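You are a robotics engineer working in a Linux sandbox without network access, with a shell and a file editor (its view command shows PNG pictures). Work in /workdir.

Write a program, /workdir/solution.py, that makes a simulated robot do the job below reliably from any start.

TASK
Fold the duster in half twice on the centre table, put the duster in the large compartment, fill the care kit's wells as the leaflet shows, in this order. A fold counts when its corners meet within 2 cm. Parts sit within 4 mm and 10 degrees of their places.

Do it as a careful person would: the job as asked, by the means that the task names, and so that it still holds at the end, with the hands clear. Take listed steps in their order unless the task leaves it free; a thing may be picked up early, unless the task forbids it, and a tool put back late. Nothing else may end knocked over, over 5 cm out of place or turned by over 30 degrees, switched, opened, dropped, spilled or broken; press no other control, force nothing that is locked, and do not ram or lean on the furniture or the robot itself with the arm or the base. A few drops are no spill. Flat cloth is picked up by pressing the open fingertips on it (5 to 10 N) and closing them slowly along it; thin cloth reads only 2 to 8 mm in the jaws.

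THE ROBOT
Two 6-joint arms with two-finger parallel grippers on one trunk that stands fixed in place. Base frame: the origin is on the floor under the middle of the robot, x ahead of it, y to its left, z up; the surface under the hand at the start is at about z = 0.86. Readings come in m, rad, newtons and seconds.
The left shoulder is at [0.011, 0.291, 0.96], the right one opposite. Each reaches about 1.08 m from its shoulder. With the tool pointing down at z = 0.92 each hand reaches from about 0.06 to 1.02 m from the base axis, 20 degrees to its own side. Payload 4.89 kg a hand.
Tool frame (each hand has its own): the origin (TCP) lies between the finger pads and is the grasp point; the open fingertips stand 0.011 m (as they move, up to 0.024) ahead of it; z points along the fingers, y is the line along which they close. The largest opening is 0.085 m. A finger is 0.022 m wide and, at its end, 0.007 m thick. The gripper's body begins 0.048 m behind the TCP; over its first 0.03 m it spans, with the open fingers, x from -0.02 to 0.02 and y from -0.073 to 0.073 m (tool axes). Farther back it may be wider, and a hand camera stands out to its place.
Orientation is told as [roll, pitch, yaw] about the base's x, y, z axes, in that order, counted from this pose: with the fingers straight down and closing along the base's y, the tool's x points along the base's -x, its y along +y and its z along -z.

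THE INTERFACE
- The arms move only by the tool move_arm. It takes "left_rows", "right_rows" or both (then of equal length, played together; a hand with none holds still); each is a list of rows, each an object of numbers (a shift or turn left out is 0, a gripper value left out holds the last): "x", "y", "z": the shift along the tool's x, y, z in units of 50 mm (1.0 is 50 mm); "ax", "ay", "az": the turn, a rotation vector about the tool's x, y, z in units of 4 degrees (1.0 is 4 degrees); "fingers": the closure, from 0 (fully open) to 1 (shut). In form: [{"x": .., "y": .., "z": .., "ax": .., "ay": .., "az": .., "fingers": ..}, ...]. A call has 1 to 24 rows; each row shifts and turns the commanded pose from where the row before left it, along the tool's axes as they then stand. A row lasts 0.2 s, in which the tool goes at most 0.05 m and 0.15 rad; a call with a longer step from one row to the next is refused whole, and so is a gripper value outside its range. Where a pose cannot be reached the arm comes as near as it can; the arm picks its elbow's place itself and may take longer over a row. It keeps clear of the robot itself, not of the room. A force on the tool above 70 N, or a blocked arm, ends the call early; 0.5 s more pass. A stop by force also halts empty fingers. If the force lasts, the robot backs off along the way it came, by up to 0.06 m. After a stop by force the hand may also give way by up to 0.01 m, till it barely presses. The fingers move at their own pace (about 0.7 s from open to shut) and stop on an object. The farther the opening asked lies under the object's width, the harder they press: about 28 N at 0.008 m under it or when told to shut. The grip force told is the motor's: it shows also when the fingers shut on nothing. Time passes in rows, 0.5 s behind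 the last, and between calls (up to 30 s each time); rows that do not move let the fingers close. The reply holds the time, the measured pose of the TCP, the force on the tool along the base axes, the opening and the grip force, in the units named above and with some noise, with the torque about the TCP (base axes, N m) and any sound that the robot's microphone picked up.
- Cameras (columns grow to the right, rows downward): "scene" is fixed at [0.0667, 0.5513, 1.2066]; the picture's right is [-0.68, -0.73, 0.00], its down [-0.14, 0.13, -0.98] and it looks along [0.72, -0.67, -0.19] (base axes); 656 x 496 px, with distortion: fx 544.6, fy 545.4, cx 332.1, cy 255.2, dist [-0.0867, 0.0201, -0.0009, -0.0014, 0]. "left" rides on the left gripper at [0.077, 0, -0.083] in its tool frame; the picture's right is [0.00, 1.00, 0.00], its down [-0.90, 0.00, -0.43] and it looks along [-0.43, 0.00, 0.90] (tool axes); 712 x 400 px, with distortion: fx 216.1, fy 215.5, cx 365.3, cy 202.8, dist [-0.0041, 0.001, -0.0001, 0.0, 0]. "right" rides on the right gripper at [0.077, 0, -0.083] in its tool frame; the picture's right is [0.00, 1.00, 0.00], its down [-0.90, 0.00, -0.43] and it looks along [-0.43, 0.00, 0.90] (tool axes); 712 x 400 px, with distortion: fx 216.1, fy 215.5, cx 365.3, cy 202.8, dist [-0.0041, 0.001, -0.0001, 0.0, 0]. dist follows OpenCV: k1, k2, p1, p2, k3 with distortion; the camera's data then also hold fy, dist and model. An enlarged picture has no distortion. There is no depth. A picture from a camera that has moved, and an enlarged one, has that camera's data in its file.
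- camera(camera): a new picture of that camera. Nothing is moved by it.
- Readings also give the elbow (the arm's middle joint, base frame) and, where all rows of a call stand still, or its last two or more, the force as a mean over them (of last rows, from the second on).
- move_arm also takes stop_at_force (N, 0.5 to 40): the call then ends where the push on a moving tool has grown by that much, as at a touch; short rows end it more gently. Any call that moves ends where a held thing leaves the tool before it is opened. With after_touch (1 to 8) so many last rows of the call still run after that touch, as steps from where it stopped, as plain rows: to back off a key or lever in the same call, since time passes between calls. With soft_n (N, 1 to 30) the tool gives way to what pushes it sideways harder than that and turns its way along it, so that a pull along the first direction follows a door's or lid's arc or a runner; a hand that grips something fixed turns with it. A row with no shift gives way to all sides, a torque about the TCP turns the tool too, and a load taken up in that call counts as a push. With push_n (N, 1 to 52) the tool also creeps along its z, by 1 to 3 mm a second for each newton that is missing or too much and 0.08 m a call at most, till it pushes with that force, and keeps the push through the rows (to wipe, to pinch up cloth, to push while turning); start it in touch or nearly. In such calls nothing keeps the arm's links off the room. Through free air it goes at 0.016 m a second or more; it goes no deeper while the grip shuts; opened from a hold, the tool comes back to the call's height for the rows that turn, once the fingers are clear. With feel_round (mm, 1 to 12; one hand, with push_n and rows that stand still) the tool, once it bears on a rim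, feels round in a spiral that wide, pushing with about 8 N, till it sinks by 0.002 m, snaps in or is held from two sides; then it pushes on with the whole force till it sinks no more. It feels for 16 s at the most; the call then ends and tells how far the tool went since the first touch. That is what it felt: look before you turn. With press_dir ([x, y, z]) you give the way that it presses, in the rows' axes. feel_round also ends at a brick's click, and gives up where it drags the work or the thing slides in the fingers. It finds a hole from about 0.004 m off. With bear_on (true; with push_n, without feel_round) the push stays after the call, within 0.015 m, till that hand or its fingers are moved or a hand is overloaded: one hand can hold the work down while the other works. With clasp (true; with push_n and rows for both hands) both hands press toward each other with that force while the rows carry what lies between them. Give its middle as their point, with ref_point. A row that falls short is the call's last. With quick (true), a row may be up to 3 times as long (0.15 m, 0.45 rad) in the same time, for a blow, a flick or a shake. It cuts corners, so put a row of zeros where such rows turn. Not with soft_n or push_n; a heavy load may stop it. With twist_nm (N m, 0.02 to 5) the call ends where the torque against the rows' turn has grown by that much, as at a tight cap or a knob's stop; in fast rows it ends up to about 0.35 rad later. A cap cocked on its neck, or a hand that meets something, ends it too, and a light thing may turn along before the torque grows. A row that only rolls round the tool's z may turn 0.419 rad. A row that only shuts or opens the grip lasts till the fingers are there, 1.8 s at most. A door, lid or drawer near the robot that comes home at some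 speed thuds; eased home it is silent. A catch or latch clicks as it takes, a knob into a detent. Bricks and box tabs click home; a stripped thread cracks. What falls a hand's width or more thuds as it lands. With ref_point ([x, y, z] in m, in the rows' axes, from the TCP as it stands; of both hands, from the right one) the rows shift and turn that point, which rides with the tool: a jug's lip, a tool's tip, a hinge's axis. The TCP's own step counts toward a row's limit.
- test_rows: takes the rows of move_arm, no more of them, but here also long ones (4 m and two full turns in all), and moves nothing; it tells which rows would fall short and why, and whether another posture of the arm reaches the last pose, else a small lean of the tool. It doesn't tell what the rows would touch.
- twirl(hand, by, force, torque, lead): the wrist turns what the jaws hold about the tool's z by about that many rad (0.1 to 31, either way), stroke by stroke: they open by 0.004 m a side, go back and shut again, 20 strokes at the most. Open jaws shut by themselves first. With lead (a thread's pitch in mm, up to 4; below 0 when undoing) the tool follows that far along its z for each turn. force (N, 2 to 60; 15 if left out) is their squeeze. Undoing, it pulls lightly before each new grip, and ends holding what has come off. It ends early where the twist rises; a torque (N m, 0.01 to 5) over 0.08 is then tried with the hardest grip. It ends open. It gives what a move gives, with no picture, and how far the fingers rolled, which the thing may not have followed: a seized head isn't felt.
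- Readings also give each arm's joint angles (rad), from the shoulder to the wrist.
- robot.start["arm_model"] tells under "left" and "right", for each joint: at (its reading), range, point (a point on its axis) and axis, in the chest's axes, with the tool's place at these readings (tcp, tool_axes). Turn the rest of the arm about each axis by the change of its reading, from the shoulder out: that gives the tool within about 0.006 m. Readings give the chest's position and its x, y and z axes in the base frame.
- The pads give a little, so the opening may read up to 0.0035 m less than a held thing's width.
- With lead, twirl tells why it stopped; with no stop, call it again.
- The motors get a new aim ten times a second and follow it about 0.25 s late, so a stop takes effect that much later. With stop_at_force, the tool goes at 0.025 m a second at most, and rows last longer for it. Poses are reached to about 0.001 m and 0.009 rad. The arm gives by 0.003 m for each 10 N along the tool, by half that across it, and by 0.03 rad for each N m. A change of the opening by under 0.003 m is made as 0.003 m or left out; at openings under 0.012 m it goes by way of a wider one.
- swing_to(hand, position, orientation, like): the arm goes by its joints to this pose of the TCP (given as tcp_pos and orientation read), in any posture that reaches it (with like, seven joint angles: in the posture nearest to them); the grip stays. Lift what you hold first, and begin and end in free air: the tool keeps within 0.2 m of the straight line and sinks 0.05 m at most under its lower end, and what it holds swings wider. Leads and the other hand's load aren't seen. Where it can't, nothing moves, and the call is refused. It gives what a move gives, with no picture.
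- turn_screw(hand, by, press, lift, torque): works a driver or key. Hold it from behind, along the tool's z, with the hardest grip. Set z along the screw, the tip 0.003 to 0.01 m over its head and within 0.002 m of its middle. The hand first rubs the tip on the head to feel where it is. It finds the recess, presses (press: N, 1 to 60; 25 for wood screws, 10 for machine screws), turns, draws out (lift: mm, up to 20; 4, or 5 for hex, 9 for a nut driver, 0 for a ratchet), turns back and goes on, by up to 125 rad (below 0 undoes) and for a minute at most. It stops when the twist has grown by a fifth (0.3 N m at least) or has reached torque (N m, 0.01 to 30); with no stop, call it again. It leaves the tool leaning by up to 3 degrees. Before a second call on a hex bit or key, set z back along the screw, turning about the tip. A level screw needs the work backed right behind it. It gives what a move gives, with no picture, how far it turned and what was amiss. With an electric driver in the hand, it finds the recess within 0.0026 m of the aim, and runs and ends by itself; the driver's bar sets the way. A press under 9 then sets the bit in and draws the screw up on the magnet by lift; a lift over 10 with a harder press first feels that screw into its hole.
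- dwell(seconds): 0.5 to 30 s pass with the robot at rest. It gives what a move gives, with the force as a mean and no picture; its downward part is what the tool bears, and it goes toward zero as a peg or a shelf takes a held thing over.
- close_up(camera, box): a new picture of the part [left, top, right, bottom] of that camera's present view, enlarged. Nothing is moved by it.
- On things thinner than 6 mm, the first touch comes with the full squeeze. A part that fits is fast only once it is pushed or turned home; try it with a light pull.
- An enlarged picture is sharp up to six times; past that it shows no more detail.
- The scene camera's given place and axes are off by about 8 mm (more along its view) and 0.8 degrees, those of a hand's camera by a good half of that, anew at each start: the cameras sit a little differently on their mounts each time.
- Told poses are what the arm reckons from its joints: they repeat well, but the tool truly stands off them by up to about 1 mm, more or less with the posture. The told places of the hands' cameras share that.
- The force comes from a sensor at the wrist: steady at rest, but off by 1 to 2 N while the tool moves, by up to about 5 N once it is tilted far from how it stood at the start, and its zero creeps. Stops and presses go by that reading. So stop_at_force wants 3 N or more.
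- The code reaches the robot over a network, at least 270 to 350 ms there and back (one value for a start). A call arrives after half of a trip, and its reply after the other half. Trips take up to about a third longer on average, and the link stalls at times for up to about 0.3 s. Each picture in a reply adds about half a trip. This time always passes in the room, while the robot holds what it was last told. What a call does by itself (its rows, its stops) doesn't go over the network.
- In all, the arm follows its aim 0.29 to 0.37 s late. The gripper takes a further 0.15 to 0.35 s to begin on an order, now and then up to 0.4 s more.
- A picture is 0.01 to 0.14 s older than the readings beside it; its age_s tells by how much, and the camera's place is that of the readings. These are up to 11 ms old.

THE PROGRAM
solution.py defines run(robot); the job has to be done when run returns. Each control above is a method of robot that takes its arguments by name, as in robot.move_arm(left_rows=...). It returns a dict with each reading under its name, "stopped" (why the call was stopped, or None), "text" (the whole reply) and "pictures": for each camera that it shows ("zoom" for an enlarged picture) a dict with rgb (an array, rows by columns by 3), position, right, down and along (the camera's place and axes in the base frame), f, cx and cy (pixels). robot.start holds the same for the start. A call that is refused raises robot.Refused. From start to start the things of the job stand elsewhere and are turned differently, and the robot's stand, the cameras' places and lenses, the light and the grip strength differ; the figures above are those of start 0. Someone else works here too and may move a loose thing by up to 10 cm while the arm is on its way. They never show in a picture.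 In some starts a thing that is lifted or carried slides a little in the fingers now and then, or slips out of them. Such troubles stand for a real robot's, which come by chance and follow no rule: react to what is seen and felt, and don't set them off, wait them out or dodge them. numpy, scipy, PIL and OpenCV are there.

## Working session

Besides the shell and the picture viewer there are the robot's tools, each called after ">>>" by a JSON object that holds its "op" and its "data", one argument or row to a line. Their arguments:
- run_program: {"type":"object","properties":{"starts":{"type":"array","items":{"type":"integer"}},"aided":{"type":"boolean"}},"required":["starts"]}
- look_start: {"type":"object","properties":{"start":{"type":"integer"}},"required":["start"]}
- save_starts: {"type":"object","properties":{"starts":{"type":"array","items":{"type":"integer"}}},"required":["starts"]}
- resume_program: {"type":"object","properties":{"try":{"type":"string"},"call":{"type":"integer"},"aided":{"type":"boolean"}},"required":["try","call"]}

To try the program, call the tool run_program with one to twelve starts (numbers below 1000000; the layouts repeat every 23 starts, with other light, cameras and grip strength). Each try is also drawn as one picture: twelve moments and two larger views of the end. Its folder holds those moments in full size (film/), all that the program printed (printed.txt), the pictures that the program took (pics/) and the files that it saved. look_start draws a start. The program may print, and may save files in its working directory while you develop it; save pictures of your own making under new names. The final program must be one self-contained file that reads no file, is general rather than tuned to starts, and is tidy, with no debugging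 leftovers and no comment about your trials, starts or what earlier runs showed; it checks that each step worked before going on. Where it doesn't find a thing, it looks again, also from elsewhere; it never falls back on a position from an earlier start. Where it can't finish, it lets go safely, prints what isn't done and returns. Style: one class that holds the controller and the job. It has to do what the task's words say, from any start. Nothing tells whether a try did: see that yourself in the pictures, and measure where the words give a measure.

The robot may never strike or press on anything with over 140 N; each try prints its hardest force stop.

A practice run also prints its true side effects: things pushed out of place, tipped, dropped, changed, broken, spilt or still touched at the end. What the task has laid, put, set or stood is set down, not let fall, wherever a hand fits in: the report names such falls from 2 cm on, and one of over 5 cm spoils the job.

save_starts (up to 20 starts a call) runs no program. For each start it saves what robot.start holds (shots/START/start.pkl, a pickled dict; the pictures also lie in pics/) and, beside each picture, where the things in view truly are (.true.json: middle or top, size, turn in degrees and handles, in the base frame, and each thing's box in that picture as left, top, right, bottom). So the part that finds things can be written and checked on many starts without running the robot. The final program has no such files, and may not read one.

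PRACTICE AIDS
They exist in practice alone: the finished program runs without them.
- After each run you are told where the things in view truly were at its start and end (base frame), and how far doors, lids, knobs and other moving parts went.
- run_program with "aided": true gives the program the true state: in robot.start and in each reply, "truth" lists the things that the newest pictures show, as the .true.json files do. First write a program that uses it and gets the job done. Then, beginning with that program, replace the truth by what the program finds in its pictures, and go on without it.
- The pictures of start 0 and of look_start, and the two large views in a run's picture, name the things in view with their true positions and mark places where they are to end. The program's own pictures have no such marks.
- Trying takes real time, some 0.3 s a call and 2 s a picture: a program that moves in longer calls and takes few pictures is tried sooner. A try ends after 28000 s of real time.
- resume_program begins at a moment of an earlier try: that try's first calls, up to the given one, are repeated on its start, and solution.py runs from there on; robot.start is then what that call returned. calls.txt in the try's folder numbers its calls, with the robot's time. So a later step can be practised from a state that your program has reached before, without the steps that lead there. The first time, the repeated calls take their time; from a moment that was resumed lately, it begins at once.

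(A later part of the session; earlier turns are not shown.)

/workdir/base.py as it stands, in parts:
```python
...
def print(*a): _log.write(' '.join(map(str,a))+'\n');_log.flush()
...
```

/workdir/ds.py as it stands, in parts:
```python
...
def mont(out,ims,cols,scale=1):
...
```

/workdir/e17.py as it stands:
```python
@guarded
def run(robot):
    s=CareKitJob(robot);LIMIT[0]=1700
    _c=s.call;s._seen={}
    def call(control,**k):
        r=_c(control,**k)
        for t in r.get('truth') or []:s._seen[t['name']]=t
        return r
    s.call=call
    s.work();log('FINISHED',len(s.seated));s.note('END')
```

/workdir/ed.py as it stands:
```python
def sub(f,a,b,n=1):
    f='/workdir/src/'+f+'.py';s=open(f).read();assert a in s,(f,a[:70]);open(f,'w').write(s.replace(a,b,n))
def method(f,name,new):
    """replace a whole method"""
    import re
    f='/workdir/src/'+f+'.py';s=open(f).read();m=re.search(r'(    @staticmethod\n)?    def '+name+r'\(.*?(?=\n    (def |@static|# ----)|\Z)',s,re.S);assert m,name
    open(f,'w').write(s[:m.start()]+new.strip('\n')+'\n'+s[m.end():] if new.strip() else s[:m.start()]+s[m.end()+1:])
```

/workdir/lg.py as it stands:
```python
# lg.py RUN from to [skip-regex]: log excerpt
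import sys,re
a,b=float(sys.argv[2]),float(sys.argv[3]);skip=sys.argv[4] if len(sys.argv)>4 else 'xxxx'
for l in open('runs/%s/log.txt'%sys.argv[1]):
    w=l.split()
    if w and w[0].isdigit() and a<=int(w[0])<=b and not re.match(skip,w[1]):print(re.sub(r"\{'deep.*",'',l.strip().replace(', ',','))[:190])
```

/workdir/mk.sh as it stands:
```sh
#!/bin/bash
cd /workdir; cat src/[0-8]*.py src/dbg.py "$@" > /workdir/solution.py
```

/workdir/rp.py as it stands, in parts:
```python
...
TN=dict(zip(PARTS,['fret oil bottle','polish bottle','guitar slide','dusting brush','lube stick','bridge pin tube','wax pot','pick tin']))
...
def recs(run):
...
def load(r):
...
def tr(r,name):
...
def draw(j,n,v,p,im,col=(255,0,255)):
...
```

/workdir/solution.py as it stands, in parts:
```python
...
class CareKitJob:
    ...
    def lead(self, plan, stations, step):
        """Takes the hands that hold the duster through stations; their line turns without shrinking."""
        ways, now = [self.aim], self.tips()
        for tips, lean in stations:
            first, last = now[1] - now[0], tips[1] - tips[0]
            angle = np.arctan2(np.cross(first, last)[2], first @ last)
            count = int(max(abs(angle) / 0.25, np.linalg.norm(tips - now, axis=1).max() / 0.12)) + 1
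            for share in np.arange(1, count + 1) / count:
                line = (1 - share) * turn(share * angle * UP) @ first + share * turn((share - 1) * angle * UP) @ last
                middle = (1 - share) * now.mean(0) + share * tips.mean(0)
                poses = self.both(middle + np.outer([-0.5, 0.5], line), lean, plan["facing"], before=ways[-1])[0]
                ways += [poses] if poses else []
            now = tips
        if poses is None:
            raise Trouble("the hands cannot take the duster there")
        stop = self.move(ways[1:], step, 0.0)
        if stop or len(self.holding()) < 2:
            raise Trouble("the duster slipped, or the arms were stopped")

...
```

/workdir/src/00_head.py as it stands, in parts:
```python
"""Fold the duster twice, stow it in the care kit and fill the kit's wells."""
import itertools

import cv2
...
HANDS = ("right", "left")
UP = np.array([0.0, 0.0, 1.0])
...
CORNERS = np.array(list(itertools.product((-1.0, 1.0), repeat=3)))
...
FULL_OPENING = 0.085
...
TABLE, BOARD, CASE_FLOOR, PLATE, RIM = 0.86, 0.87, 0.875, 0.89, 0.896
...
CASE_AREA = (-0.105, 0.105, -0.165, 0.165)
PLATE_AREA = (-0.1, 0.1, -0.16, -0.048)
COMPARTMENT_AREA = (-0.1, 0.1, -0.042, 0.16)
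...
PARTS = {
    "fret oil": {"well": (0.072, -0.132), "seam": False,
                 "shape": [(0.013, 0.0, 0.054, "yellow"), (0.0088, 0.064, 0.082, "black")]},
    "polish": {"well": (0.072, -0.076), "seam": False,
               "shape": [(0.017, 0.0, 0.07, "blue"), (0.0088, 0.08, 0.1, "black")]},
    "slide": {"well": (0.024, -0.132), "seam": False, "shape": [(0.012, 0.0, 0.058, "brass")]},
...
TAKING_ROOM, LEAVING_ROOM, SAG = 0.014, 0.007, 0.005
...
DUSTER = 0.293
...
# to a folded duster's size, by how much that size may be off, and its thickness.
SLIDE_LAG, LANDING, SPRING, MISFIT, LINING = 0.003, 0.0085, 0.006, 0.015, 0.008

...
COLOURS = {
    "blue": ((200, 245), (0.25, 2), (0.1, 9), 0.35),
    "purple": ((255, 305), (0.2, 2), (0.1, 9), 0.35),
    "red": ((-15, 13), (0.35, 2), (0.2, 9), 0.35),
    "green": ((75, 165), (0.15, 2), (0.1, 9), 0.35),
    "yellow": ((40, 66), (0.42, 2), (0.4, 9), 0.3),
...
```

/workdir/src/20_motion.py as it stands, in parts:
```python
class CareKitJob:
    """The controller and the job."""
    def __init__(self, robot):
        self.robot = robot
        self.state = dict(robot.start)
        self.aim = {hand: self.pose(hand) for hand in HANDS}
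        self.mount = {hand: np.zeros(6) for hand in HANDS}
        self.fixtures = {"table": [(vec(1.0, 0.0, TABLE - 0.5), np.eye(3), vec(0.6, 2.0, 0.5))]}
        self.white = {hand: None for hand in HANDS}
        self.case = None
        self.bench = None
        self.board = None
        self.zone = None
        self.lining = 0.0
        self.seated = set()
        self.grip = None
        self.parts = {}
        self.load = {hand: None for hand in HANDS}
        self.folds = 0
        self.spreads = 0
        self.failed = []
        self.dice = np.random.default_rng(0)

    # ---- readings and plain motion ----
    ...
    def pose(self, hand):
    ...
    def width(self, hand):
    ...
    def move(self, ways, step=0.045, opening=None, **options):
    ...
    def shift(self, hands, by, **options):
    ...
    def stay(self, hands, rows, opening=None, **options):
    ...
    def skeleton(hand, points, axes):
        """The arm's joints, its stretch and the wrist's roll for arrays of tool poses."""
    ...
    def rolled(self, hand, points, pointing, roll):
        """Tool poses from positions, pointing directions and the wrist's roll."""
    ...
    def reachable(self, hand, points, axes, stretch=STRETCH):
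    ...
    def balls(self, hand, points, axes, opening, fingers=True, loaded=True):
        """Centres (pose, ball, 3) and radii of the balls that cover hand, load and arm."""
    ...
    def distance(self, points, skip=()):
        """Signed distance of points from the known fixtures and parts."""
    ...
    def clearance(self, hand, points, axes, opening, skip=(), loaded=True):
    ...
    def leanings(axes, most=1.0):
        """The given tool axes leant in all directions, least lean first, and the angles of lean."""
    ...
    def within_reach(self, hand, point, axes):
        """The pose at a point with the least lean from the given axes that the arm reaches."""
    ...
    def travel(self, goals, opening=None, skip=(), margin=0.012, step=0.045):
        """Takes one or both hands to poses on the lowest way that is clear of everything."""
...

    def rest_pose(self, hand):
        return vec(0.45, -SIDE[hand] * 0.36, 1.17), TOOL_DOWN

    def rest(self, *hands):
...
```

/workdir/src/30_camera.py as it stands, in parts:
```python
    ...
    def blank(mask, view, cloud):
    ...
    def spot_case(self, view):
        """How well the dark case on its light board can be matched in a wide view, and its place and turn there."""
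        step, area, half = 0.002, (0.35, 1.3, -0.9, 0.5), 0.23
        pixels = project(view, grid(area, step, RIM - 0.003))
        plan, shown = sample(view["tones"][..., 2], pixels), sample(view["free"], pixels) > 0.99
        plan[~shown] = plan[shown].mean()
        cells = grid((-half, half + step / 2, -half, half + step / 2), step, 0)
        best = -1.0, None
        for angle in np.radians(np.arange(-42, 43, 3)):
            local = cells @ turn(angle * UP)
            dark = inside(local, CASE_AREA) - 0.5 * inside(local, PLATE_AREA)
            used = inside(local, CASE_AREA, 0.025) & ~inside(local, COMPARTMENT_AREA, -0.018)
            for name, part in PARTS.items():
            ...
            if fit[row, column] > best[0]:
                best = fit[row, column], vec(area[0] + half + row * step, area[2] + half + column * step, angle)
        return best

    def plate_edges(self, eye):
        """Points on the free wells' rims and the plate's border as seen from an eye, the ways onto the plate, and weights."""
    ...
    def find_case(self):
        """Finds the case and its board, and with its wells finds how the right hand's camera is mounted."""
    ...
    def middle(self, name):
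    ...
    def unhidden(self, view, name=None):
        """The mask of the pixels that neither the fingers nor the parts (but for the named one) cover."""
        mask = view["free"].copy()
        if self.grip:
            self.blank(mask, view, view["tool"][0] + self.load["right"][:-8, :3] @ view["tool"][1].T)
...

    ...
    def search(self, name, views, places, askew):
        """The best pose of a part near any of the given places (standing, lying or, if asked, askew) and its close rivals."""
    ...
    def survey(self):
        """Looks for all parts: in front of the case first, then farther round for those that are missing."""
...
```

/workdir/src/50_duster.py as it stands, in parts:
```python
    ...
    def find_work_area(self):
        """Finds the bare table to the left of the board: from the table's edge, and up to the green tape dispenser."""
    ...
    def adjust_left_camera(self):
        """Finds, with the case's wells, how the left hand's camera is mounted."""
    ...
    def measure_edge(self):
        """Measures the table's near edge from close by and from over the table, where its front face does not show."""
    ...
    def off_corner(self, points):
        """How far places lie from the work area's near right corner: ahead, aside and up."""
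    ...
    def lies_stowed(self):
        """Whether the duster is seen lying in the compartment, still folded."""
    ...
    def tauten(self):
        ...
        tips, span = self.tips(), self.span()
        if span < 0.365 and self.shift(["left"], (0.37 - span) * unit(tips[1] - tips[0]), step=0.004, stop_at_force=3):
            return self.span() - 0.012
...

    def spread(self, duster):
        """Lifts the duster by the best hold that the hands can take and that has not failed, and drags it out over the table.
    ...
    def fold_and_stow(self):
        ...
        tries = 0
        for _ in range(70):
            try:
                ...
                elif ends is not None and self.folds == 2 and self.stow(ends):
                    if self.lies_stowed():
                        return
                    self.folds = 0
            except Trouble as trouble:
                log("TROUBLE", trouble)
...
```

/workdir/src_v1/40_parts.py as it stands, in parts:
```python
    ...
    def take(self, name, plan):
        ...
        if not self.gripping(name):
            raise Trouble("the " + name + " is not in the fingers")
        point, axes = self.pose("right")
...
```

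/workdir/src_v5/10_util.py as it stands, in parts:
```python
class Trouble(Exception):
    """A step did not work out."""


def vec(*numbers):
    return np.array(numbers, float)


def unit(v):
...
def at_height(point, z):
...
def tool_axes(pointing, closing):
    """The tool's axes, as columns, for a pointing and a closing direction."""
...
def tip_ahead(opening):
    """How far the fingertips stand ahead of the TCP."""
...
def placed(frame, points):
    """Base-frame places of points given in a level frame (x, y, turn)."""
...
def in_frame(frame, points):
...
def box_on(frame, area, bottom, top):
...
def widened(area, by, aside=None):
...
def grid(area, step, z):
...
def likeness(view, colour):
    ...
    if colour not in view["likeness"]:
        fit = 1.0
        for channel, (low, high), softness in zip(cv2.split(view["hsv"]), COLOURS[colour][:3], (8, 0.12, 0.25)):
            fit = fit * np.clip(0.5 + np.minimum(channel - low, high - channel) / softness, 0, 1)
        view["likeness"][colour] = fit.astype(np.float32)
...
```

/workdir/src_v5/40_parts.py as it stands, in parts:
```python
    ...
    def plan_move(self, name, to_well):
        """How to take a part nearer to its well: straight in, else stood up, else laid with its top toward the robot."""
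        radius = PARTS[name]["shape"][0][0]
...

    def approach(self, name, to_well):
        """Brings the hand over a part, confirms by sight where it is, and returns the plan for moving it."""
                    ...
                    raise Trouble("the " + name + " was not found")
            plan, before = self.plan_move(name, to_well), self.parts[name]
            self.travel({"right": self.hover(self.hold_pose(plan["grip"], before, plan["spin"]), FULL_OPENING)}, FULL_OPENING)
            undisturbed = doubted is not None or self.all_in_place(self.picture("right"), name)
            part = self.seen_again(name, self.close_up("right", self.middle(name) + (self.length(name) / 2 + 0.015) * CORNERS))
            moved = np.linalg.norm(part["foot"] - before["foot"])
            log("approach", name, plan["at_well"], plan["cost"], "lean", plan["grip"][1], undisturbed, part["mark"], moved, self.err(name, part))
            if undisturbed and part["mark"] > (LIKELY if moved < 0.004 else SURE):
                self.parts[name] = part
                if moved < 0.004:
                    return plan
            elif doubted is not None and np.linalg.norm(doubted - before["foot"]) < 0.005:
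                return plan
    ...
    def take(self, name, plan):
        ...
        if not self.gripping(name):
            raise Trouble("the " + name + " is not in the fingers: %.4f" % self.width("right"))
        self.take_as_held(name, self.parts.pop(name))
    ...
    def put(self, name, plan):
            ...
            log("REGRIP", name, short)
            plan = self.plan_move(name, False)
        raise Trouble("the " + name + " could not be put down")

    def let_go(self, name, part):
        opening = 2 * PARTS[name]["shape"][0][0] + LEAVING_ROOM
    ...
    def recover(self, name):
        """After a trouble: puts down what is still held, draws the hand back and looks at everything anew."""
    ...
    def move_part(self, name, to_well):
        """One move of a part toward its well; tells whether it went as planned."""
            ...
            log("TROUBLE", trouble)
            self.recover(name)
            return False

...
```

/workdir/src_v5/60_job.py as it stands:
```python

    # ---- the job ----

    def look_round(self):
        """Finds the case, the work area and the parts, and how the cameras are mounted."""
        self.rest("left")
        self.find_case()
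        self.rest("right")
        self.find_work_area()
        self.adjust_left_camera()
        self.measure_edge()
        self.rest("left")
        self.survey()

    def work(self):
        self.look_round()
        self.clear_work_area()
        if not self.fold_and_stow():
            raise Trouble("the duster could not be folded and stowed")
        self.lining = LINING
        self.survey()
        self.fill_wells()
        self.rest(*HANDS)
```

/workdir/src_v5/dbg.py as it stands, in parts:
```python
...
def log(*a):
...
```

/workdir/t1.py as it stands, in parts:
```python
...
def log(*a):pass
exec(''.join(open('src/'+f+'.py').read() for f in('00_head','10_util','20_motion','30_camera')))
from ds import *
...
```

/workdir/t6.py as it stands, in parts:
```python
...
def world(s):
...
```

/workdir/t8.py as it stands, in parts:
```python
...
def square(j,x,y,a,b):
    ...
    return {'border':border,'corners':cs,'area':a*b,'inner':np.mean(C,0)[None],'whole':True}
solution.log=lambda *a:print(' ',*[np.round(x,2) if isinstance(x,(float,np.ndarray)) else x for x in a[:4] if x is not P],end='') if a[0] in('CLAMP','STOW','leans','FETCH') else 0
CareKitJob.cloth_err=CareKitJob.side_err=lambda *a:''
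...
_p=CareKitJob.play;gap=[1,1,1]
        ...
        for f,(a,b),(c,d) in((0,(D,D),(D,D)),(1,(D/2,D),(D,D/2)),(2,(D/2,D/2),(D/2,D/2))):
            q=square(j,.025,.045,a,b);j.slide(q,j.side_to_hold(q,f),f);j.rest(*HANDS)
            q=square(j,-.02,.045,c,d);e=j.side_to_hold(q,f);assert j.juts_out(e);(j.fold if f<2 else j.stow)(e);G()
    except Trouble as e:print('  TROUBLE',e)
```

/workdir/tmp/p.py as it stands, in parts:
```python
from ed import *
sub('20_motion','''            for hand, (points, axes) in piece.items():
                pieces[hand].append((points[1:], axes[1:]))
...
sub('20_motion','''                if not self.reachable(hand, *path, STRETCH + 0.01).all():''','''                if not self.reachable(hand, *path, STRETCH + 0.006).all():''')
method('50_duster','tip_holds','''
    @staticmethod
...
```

```bash
cd /workdir && cat > tmp/a.py <<'EOF'
from ed import *
sub('10_util','''        fit = 1.0
        for channel, (low, high), softness in zip(cv2.split(view["hsv"]), COLOURS[colour][:3], (8, 0.12, 0.25)):
''','''        fit, (hue, saturation, brightness) = 1.0, cv2.split(view["hsv"])
        if colour == "black":
            saturation = saturation * np.minimum(brightness / 0.5, 1)
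        for channel, (low, high), softness in zip((hue, saturation, brightness), COLOURS[colour][:3], (8, 0.12, 0.25)):
''')
sub('30_camera','''        """The mask of the pixels that neither the fingers nor the parts (but for the named one) cover."""
        mask = view["free"].copy()
''','''        """The mask of the pixels that neither the fingers nor the other parts cover, nor, for a black part, the case's walls."""
        mask = view["free"].copy()
        if name and PARTS[name]["shape"][0][3] == "black":
            near, far, right, left = CASE_AREA
            for wall in ((near, near, right, left), (far, far, right, left), (near, far, right, right), (near, far, left, left),
                         (near, far, PLATE_AREA[3], COMPARTMENT_AREA[2])):
                centre, axes, half = box_on(self.case, widened(wall, 0.002), BOARD, RIM)
                self.blank(mask, view, centre + (half * CORNERS) @ axes.T)
''')
EOF
PYTHONPATH=.:$PYTHONPATH python3 tmp/a.py;  sed -i 's/Pool(8)/Pool(2)/' t20.py; time OMP_NUM_THREADS=1 python3 t20.py
```

```text
fret oil   true min/10%/med 0.60 0.64 0.72 false max 0.56 1:59/42 57:67/56 60:66/52
polish     true min/10%/med 0.00 0.60 0.72 false max 0.45 13:0/44 9:0/32
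slide      true min/10%/med 0.41 0.49 0.59 false max 0.49 1:41/22 9:56/41 16:47/29 10:53/41 11:41/24 55:54/41
brush      true min/10%/med 0.52 0.56 0.60 false max 0.65 14:51/38 22:76/64 65:61/42
lube stick true min/10%/med 0.57 0.62 0.77 false max 0.62 16:56/39 10:59/40 19:58/44
pin tube   true min/10%/med 0.42 0.64 0.71 false max 0.49 16:41/20
wax pot    true min/10%/med 0.66 0.72 0.81 false max 0.60 
pick tin   true min/10%/med 0.60 0.76 0.82 false max 0.00 
real	2m12.766s
user	3m47.417s
sys	0m8.950s
```

```bash
cd /workdir && cat > t18.py <<'EOF'
from rp import *
ims=[]
for d,R in pickle.load(open('tmp/surveys.pkl','rb')):
    if d not in('013_start13','013_start9'):continue
    T=next(tr(r,'polish') for r in R if tr(r,'polish'));j,_=load(R[0]);views=[load(r)[1] for r in R];print(T,np.round(in_frame(j.bench,vec(*T['centre'])),3),np.round(j.board,3))
    near,_,right,left=j.board;x=near+.05;ys=(right+.03,left);places=placed(j.bench,grid((near-.06,x+.13,min(ys)-.18,max(ys)+.16),.004,0).reshape(-1,3))
    rv=j.search('polish',views,places,False);print([(np.round(p['foot']+p['axis']*.05,3),np.round(p['axis'],2),round(p['mark'],2)) for p in rv])
    for v in views:ims.append(draw(j,'polish',v,rv[0],v['rgb'].copy()))
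mont('a',ims,3,.6)
EOF
python3 t18.py
```

```text
{'name': 'polish bottle', 'centre': [0.651, 0.081, 0.877], 'size': [0.034, 0.034, 0.1], 'yaw': 180.0, 'tilt': 90, 'foot_top_z': [0.853, 0.9]} [-0.176  0.301  0.877] [-0.182  0.114 -0.222  0.222]
[(array([0.65 , 0.084, 0.87 ]), array([0.  , 1.  , 0.04]), np.float64(0.8))]
{'name': 'polish bottle', 'centre': [0.681, 0.02, 0.877], 'size': [0.034, 0.034, 0.1], 'yaw': 178.0, 'tilt': 90, 'foot_top_z': [0.855, 0.899]} [-0.097  0.29   0.877] [-0.182  0.114 -0.222  0.222]
[(array([0.681, 0.026, 0.874]), array([0.03, 1.  , 0.02]), np.float64(0.61))]
```

View /workdir/v/a.png

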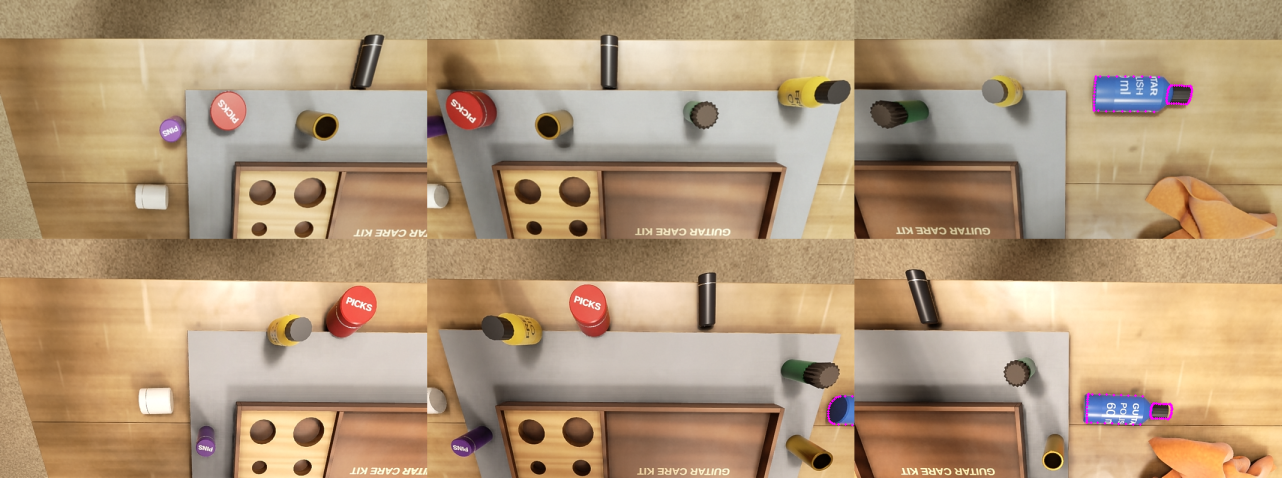

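```bash
cd /workdir && python3 - <<'EOF'
import glob,re
tot=0
for d in sorted(glob.glob('runs/01[2-5]_*')+glob.glob('runs/027_*')):
    try:L=open(d+'/log.txt').readlines()
    except:continue
    ev=[];cur=''
    for l in L:
        w=l.split()
        if len(w)<3:continue
        if w[1]=='approach':cur=w[2];tot+=1
        if w[1]=='TROUBLE' and 'duster' not in l:ev.append('%s@%s:%s'%(cur,w[0],'slip' if 'left the tool' in l else '_'.join(w[2:9])[:28]))
        if w[1]=='REGRIP':ev.append('regrip')
        if w[1]=='moved?':ev.append('moved?')
        if w[1]=='inspected' and ev:ev.append('[%s %s]'%(w[2],w[-1]))
    if ev:print(d[5:],' '.join(ev)[:260])
print(tot)
EOF
```

```text
012_start0 fret@212:the_fret_oil_could_not_be_se fret@325:the_fret_oil_could_not_be_se polish@577:the_polish_could_not_be_seen polish@720:the_polish_could_not_be_seen polish@825:the_polish_could_not_be_seen polish@924:the_polish_could_not_be_seen polish@1024:the_polish_c
012_start1 slide@422:the_slide_could_not_be_seen_ slide@691:the_slide_could_not_be_seen_ slide@960:the_slide_could_not_be_seen_ slide@1225:the_slide_could_not_be_seen_ slide@1493:the_slide_could_not_be_seen_ slide@1762:the_slide_could_not_be_seen_ slide@2033:the_slide_co
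012_start22 fret@135:the_fret_oil_does_not_go_int fret@194:the_fret_oil_was_not_found fret@320:the_fret_oil_was_not_found fret@628:the_fret_oil_was_not_found fret@686:the_fret_oil_was_not_found fret@809:the_fret_oil_was_not_found fret@989:the_fret_oil_was_not_found fret@1
012_start6 fret@143:the_fret_oil_could_not_be_se fret@267:the_fret_oil_could_not_be_se fret@387:the_fret_oil_could_not_be_se fret@501:the_fret_oil_could_not_be_se fret@615:the_fret_oil_could_not_be_se fret@728:the_fret_oil_could_not_be_se fret@839:the_fret_oil_could_not_
013_start0 polish@190:the_polish_is_not_in_the_fin [lube 90/89] [lube 90/34] [pick 0/11] [brush 0/27] [brush 0/101]
013_start1 slide@384:slip [pick 22/21] [slide 71/71] [pick 22/20] [fret 13/12] brush@758:the_brush_is_not_in_the_fing [pick 22/21] [brush 0/1] [brush 0/1]
013_start13 moved? moved? [brush 79/78] [brush 79/46] [fret 16/15] [slide 51/51] [brush 122/122] [fret 16/15] [slide 51/50]
013_start14 polish@160:slip [polish 82/82] [polish 82/86] polish@377:slip [polish 90/91]
013_start2 slide@194:slip slide@332:the_slide_was_not_found slide@472:the_slide_was_not_found slide@614:the_slide_was_not_found [brush 118/117] brush@844:no_way_to_move_the_brush
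013_start6 slide@564:the_slide_could_not_be_seen_ slide@748:the_slide_is_not_in_the_fing slide@899:the_slide_was_not_found
013_start9 pick@878:the_fret_oil_was_not_found
014_start14 pick@827:the_fret_oil_was_not_found
014_start16 pick@677:the_care_kit_was_not_found
014_start2 fret@90:slip [fret 77/75] [fret 77/72] fret@211:slip [fret 90/84] [fret 90/87] [fret 90/88] [fret 90/87] [fret 90/85] [fret 90/87]
014_start22 brush@298:slip [pick 21/20] [brush 89/88] brush@370:no_way_to_move_the_brush [pick 21/20] [brush 89/88] brush@441:no_way_to_move_the_brush [pick 21/20] [brush 89/87] [brush 89/89]
027_start50 brush@1033:no_way_to_move_the_lube_stic [lube 0/1] [lube 0/89]
027_start55 slide@708:slip [pick 21/20] wax@981:slip [pick 21/20] [wax 90/90]
027_start59 polish@177:slip [pin 0/1] [pin 0/1] [polish 78/83] [polish 78/92] [polish 78/91]
027_start66 regrip moved? [pick 0/3] [brush 0/3] [brush 0/3] [pin 0/2] [pin 0/2] [pick 0/3] [brush 0/1] [brush 0/18] [lube 90/84] regrip
685
```

```bash
cd /workdir && python3 lg.py 027_start46 195 330 'side' | sed 's/| tips.* w / w /' | cut -c1-170; python3 - <<'EOF'
from rp import *
for d in sorted(glob.glob('runs/027_*')+glob.glob('runs/015_*')):
    last={};ev=[]
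    for r in recs(d[5:]):
        for t in r['truth'] or []:
            if 'centre' not in t:continue
            n=t['name'];c=vec(*t['centre'])
            if n in last and np.linalg.norm(c-last[n][0])>.015:
                short=[k for k,v in TN.items() if v==n]
                held=short and (short[0] not in r['job']['parts'] or short[0] not in last[n][2] or r['by'][1]=='check_seat' or np.linalg.norm(r['job']['parts'][short[0]]['foot']-last[n][2][short[0]]['foot'])>.01)
                if not held and (n!='duster' or r['t']<150 and 'see_duster' not in r['by']):ev.append('%s %d-%d %dmm'%(n,last[n][1],r['t'],np.linalg.norm(c-last[n][0])*1000))
            last[n]=(c,r['t'],r['job']['parts'])
    if ev:print(d[5:],ev[:6])
EOF
```

```text
196 SEEN 0 0.20 0.21 (259,99,1) (275,204,1) (238,311,1) (198,122,8)  w [85.1,85.1] 0/0
196 SPREAD tips False 0.035 0.206 (-1,1) c0:25 c1:45 span 126 0.0
209 STOP stopped in row 6 (left hand): the held thing left the tool; the commanded pose is now the measured one [] [(0.8,-1.04),(0.694,1.61)]
213 pinched 0.2 (257,107,30) (282,203,1) (274,322,1) (190,129,16)  w [4.3,0.0] 19/17
215 TROUBLE the duster slipped,or the arms were stopped
242 SEEN 0 0.22 0.22 (299,150,9) (215,236,3) (137,214,1) (124,184,10)  w [85.1,85.1] 0/0
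242 SPREAD tips False 0.032 0.169 (-1,1) c2:19 c1:76 span 159 0.0
267 pinched 0.19 (312,172,32) (210,237,9) (140,206,1) (126,188,13)  w [2.3,5.6] 22/4
290 TROUBLE the duster slipped,or the arms were stopped
318 SEEN 0 0.30 0.3 (139,150,1) (30,204,1) (167,190,1) (283,175,1)  w [85.1,85.1] 0/0
318 SPREAD tips False 0.039 0.106 (-1,-1) c3:38 c1:37 span 229 0.0
027_start66 ['lube stick 621-668 36mm', 'lube stick 684-715 22mm', 'care kit case 1649-1669 29mm']
```

```bash
cd /workdir && cat > tmp/a.py <<'EOF'
from ed import *
sub('40_parts','''        """How to take a part nearer to its well: straight in, else stood up, else laid with its top toward the robot."""''',
'''        """How to take a part nearer to its well: straight in, else stood up, else laid with its top toward the robot; or None."""''')
sub('40_parts','''                return best
        raise Trouble("no way to move the " + name)
''','''                return best
        return None
''')
sub('40_parts','''            plan, before = self.plan_move(name, to_well), self.parts[name]
''','''            plan, before = self.plan_move(name, to_well), self.parts[name]
            confirmed = doubted is not None and np.linalg.norm(doubted - before["foot"]) < 0.005
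            if plan is None:
                log("noway", name, confirmed, self.err(name, before))
                if confirmed:
                    self.make_room(name)
                doubted, before["mark"] = before["foot"], 0.0
                continue
''')
sub('40_parts','''            elif doubted is not None and np.linalg.norm(doubted - before["foot"]) < 0.005:''','''            elif confirmed:''')
sub('40_parts','''    def approach(self, name, to_well):''','''    def make_room(self, name):
        """Gets a lying part away from what keeps the fingers off its sides: lifted by its ends if the jaws span them, else rolled."""
        foot, axis, length = self.parts[name]["foot"], self.parts[name]["axis"], self.length(name)
        radius, _, body, _ = PARTS[name]["shape"][0]
        if abs(axis[2]) > 0.5:
            raise Trouble("the " + name + " is hemmed in")
        line = foot + np.outer([0, 0.5, 1], length * axis) + 0.006 * UP
        aside = max((way * unit(np.cross(axis, UP)) for way in (-1, 1)), key=lambda aside: self.distance(line + 0.025 * aside, [name]).min())
        spanned = length + TAKING_ROOM <= FULL_OPENING + 0.001
        opening = min(length + TAKING_ROOM, FULL_OPENING) * spanned
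        tip = foot + (length / 2 * axis + 0.004 * aside - 0.002 * UP if spanned else body / 2 * axis - 0.007 * aside + (radius - 0.005) * UP)
        leant = np.concatenate([self.leanings(tool_axes(-UP, way * axis), 0.6)[0] for way in (-1, 1)])
        points = tip - tip_ahead(opening) * leant[..., 2]
        good = self.clearance("right", points, leant, opening, [name, "case", "board", "table"]) > 0.002
        good &= self.reachable("right", points, leant) & self.reachable("right", points + 0.04 * (aside + UP), leant)
        if not good.any():
            raise Trouble("the " + name + " is hemmed in")
        cost = leant[:, 2, 2] - 3 * np.abs(leant[..., 1] @ axis) + 0.01 * np.abs(self.skeleton("right", points, leant)["roll"])
        point, axes = (options[good][np.argmin(cost[good])] for options in (points, leant))
        log("ROOM", name, spanned, aside, axes[:, 2])
        self.travel({"right": (point + 0.04 * UP, axes)}, opening)
        self.move([{"right": (point, axes)}], 0.005, stop_at_force=3)
        if spanned:
            self.stay(["right"], 4, np.linspace(length + 0.006, length - 0.009, 4))
            self.move([{"right": (point + by, axes)} for by in (0.016 * UP, 0.016 * UP + 0.04 * aside)], 0.006)
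            self.shift(["right"], -0.02 * UP, step=0.003, stop_at_force=3)
            self.stay(["right"], 4, np.linspace(length, opening, 4))
        else:
            self.shift(["right"], 0.034 * aside, step=0.003, push_n=3)
        self.shift(["right"], 0.04 * UP, step=0.01)

    def approach(self, name, to_well):''')
sub('40_parts','''            plan = self.plan_move(name, False)
        raise''','''            plan = self.plan_move(name, False)
            if plan is None:
                break
        raise''')
sub('40_parts','''raise Trouble("the " + name + " is not in the fingers: %.4f" % self.width("right"))''','''raise Trouble("the " + name + " is not in the fingers")''')
method('40_parts','recover','')
sub('40_parts','''            self.recover(name)
''','''            self.let_all_go()
            self.survey()
''')
method('40_parts','fill_wells','''    def shift_neighbour(self, name):
        """Stands the nearest loose part that may be in a part's way somewhere else."""
        gaps = {other: np.linalg.norm(self.middle(other) - self.middle(name)) for other in self.parts
                if name in self.parts and other not in self.seated | {name}}
        if min(gaps.values(), default=np.inf) < 0.075:
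            self.move_part(min(gaps, key=gaps.get), False)

    def fill_wells(self):
        """Seats the parts in the leaflet's order, and goes over them again as long as a last look finds one amiss."""
        self.survey()
        for _ in range(3):
            for name in PARTS:
                failures = 0
                for _ in range(8):
                    if name in self.seated:
                        break
                    if not self.move_part(name, True):
                        failures += 1
                        if failures == 2:
                            self.shift_neighbour(name)
                        elif failures == 4:
                            break
                if name not in self.seated:
                    raise Trouble("the " + name + " could not be seated")
            self.survey()
            if len(self.seated) == len(PARTS):
                return
        raise Trouble("the parts do not stay in their wells")
''')
sub('20_motion','''    def rest_pose(self, hand):''','''    def let_all_go(self):
        """Lowers a hand that still holds something till it touches, opens it, and lifts low hands clear."""
        self.fixtures.pop("unseen", None)
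        self.grip = self.load["right"] = None
        for hand in HANDS:
            self.aim[hand] = self.pose(hand)
            if self.state[hand + "_grip_force"] > 1 and self.width(hand) > 0.0014:
                self.shift([hand], (TABLE - self.aim[hand][0][2]) * UP, step=0.005, stop_at_force=4)
            point, axes = self.aim[hand]
            if point[2] < 1.02:
                self.stay([hand], 3, min(self.width(hand) + 0.012, FULL_OPENING))
                self.move([{hand: self.within_reach(hand, at_height(point, 1.02), axes)}], 0.02)

    def rest_pose(self, hand):''')
sub('20_motion','''        self.spreads = 0
''','''        self.spreads = 0
        self.stowings = 0
        self.stowed = False
''')
sub('50_duster','''        for _ in range(70):''','''        for _ in range(20):''')
sub('50_duster','''                    if self.lies_stowed():
                        return
                    self.folds = 0
''','''                    self.stowings += 1
                    self.stowed = self.lies_stowed()
                    if self.stowed or self.stowings == 3:
                        self.lining = LINING
                        return
                    self.folds = 0
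''')
sub('00_head','0.006, 0.015, 0.008','0.006, 0.015, 0.011')
sub('10_util','''    """A step did not work out."""
''','''    """A step did not work out."""


# Besides a step's own trouble, what is raised where a picture shows nothing to work on.
MISHAPS = Trouble, ValueError, IndexError, cv2.error
''')
open('src/60_job.py','w').write('''
    # ---- the job ----

    def learn_case(self):
        self.rest("left")
        self.find_case()
        self.rest("right")

    def learn_work_area(self):
        self.find_work_area()
        self.adjust_left_camera()
        self.measure_edge()
        self.rest("left")

    def withdraw(self):
        self.rest(*HANDS)

    def persist(self, step):
        """Does a step, and takes it up again with free hands if it breaks off; tells whether it came to its end."""
        for _ in range(3):
            try:
                step()
                return True
            except MISHAPS as mishap:
                print("Broken off:", mishap)
                log("BROKEN", __import__("traceback").format_exc()[-150:])
                with contextlib.suppress(*MISHAPS):
                    self.let_all_go()
                    self.withdraw()
        return False

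    def work(self):
        """Does the steps in their order, as far as they go, and prints what is not done."""
        for step in (self.learn_case, self.learn_work_area, self.survey, self.clear_work_area, self.fold_and_stow, self.fill_wells):
            if not self.persist(step):
                break
        self.persist(self.withdraw)
        undone = ["the duster is not folded twice"] if self.folds < 2 else []
        undone += [] if self.stowed else ["the duster is not seen lying folded in the large compartment"]
        undone += [f"the {name} is not in its well" for name in PARTS if name not in self.seated]
        print("Not done: " + "; ".join(undone) + "." if undone else "Done.")


def run(robot):
    CareKitJob(robot).work()
''')
sub('00_head','import itertools\n','import contextlib\nimport itertools\n')
EOF
PYTHONPATH=.:$PYTHONPATH python3 tmp/a.py; cat t6.py | head -30; sed -i 's/j.slide(q,j.side_to_hold(q,f),f)/j.folds=f;j.slide(q,j.side_to_hold(q),-.023)/; s/e=j.side_to_hold(q,f);assert j.juts_out(e);/e=j.side_to_hold(q);/; s/ if x is not P//' t8.py; ./mk.sh e17.py; ALL=1 python3 t8.py 0 1 14 11
```

```text
# planner test on true layouts with the kinematic stand-in
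import sys,time,os
os.chdir('tmp');sys.path.insert(0,'..')
from solution import *
import fake
from tr import truth
def tpose(t,c,n):
    m=vec(*t['centre']);h=CareKitJob.length(n)
    if t['tilt']<5:a=UP
    else:
        a=heading(np.radians(t['yaw']+90))
        rel=m-c;out=vec(0,1,0) if rel[1]>.17 else vec(0,-1,0) if (rel[1]<-.3 and abs(a[1])>.7) else vec(-1,0,0)
        if t['tilt']<60:a=np.cos(np.radians(t['tilt']))*UP+np.sin(np.radians(t['tilt']))*out
        else:a=a*np.sign(a@out)
    return {'foot':m-a*h/2,'axis':a,'mark':1}
_sk=CareKitJob.skimming;_pl=CareKitJob.play;F={};last=[0]
def sk(s,w):
    r=_sk(s,w);F[id(r[0])]=(r,len(w));return r
def pl(s,p,*a,**k):
    if id(p.get('right',[0])[0]) in F:r,n=F[id(p['right'][0])];last[0]='(%d,%dr,%.0f)'%(n,len(r[2]),r[2].max()*1000)
    return _pl(s,p,*a,**k)
CareKitJob.skimming=sk;CareKitJob.play=pl
def world(s):
    T=truth(s);c=vec(*T['large compartment']['top']);j=CareKitJob(fake.Fake(s));j.set_case(vec(c[0],c[1]-.059,0));j.bench=j.case;j.board=(-.182,.114,-.222,.222)
    j.fixtures['board']=[box_on(j.bench,j.board,TABLE,BOARD)]
    j.parts={n:tpose(T[TN[n]],c,n) for n in PARTS if TN[n] in T};j.rest('left');return j
if __name__=='__main__':
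  for s in (map(int,sys.argv[1:]) if len(sys.argv)>1 else range(23)):
    j=world(s);o=[];t0=time.time()
    for n in PARTS:
0 [ 0.779 -0.22   0.   ]
 gap 0.027 -0.007 st 0.41 9.3s
  FETCH left [ 0.22 -0.16  0.02] gap 0.208 0.020 st 0.53 9.3s
  CLAMP 0.02 (1, -1) [0.93 0.86] down [46. 46.] gap 0.058 0.017 st 0.20 9.9s
  CLAMP 0.08 (-1, 1) [0.93 0.93] down [43. 41.] gap 0.011 0.018 st 0.26 10.4s
  CLAMP 0.14 (-1, 1) [0.93 0.93]  STOW [-1.  0.  0.] 0.6 down [17. 35.]  leans [0.3  0.61] gap 0.011 0.012 st 0.26 11.0s
1 [ 0.879 -0.17   0.   ]
 gap 0.021 -0.007 st 0.50 6.7s
  FETCH left [ 0.22 -0.16  0.02] gap 0.247 0.020 st 0.53 6.8s
  CLAMP 0.12 (1, -1) [0.93 0.93] down [46. 46.] gap 0.058 0.018 st 0.28 7.4s
  CLAMP 0.2 (-1, 1) [0.93 0.93] down [43. 41.] gap 0.011 0.018 st 0.31 7.9s
  CLAMP 0.28 (-1, 1) [0.93 0.93]  STOW [-1.  0.  0.] 0.6 down [30. 21.]  leans [0.52 0.37] gap 0.011 0.014 st 0.31 8.7s
14 [ 0.829 -0.12   0.   ]
 gap 0.021 -0.007 st 0.47 6.5s
  FETCH left [ 0.22 -0.16  0.02] gap 0.240 0.026 st 0.53 6.5s
  CLAMP 0.1 (1, -1) [0.93 0.93] down [46. 46.] gap 0.058 0.018 st 0.22 7.1s
  CLAMP 0.17 (-1, 1) [0.93 0.93] down [41. 43.] gap 0.011 0.018 st 0.25 7.6s
  CLAMP 0.16 (-1, 1) [0.93 0.93]  STOW [-1.  0.  0.] 0.6 down [30. 34.]  leans [0.53 0.6 ] gap 0.011 0.013 st 0.25 8.2s
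11 [ 0.829 -0.32   0.   ]
 gap 0.027 -0.007 st 0.47 9.8s
  FETCH right [ 0.22 -0.16  0.02] gap 0.200 0.019 st 0.53 9.9s
  CLAMP 0.0 (1, -1) [0.93 0.93] down [46. 46.] gap 0.052 0.018 st 0.28 10.5s
  CLAMP 0.09 (-1, 1) [0.93 0.93] down [41. 43.] gap 0.011 0.018 st 0.34 11.0s
  CLAMP 0.36 (-1, 1) [0.93 0.93]  STOW [-1.  0.  0.] 0.6 down [30. 18.]  leans [0.52 0.32] gap 0.011 0.010 st 0.34 11.9s
```

```bash
cd /workdir && cat > tmp/a.py <<'EOF'
from ed import *
method('40_parts','fill_wells','''    def fill_wells(self):
        """Seats the parts in the leaflet's order, and goes over them again as long as a last look finds one amiss."""
        patience = dict.fromkeys(PARTS, 14)
        self.survey()
        for _ in range(3):
            for name in PARTS:
                while name not in self.seated and patience[name] > 0:
                    done = self.move_part(name, True)
                    patience[name] -= 1 if done else 3
                    if not done and patience[name] < 9:
                        self.shift_neighbour(name)
            self.survey()
            if all(name in self.seated or patience[name] <= 0 for name in PARTS):
                break
''')
EOF
PYTHONPATH=.:$PYTHONPATH python3 tmp/a.py; ./mk.sh e17.py; cat > t21.py <<'EOF'
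import sys;sys.argv=sys.argv[:1]
exec(open('t8.py').read())
def p(s,paths,*a,**k):
    for h,x in paths.items():
        c,r=s.balls(h,*x,0.,fingers=False);d=s.distance(c)-r
        if d.min()<.004:
            i,b=np.unravel_index(d.argmin(),d.shape);print(h,round(d.min(),3),i,len(d),'ball',b,np.round(s.off_corner(c[i,b]),3),np.round(s.off_corner(x[0][i]),3),np.round(x[1][i][:,2],2),sys._getframe(2).f_code.co_name)
    return _p(s,paths,*a,**k)
CareKitJob.play=p
j=world(1);j.zone=(-.229,.204,.222,.69);j.fixtures['dispenser']=[box_on(j.bench,(-.03,.5,.685,1.2),TABLE,TABLE+.21)];j.fixtures['table']=[box_on(j.bench,(-.229,1,-2,2),0,TABLE)]
j.parts={n:p for n,p in j.parts.items() if p['foot'][1]-j.case[1]<.157};j.spread(square(j,.03,.045,DUSTER,DUSTER))
EOF
python3 t21.py
```

```text
left -0.007 29 37 ball 20 [0.198 0.449 0.156] [0.198 0.417 0.057] [ 0.    0.09 -1.  ] lead
```

```bash
cd /workdir && cat > tmp/a.py <<'EOF'
from ed import *
sub('50_duster','.max() / 0.12)) + 1','.max() / 0.07)) + 1')
EOF
PYTHONPATH=.:$PYTHONPATH python3 tmp/a.py; sed -i 's/LIMIT\[0\]=1700/LIMIT[0]=1500/' e17.py; ./mk.sh e17.py; python3 t21.py; python3 -m pyflakes solution.py 2>&1 | head
```

```text
left -0.002 32 42 ball 20 [0.184 0.451 0.156] [0.18  0.417 0.058] [-0.04  0.06 -1.  ] lead
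python3.13: No module named pyflakes
```

```bash
cd /workdir && cat > tmp/a.py <<'EOF'
from ed import *
sub('50_duster','''if span < 0.365 and self.shift(["left"], (0.37 - span)''','''if span < 0.34 and self.shift(["left"], (0.345 - span)''')
EOF
PYTHONPATH=.:$PYTHONPATH python3 tmp/a.py; ./mk.sh e17.py; python3 t21.py; python3 -c "import solution"; rm -f log.txt views.pkl; du -sh runs; df -h . | tail -1
```

```text
5.9G	runs
/dev/vda        252G  7.5G   74G  10% /
```

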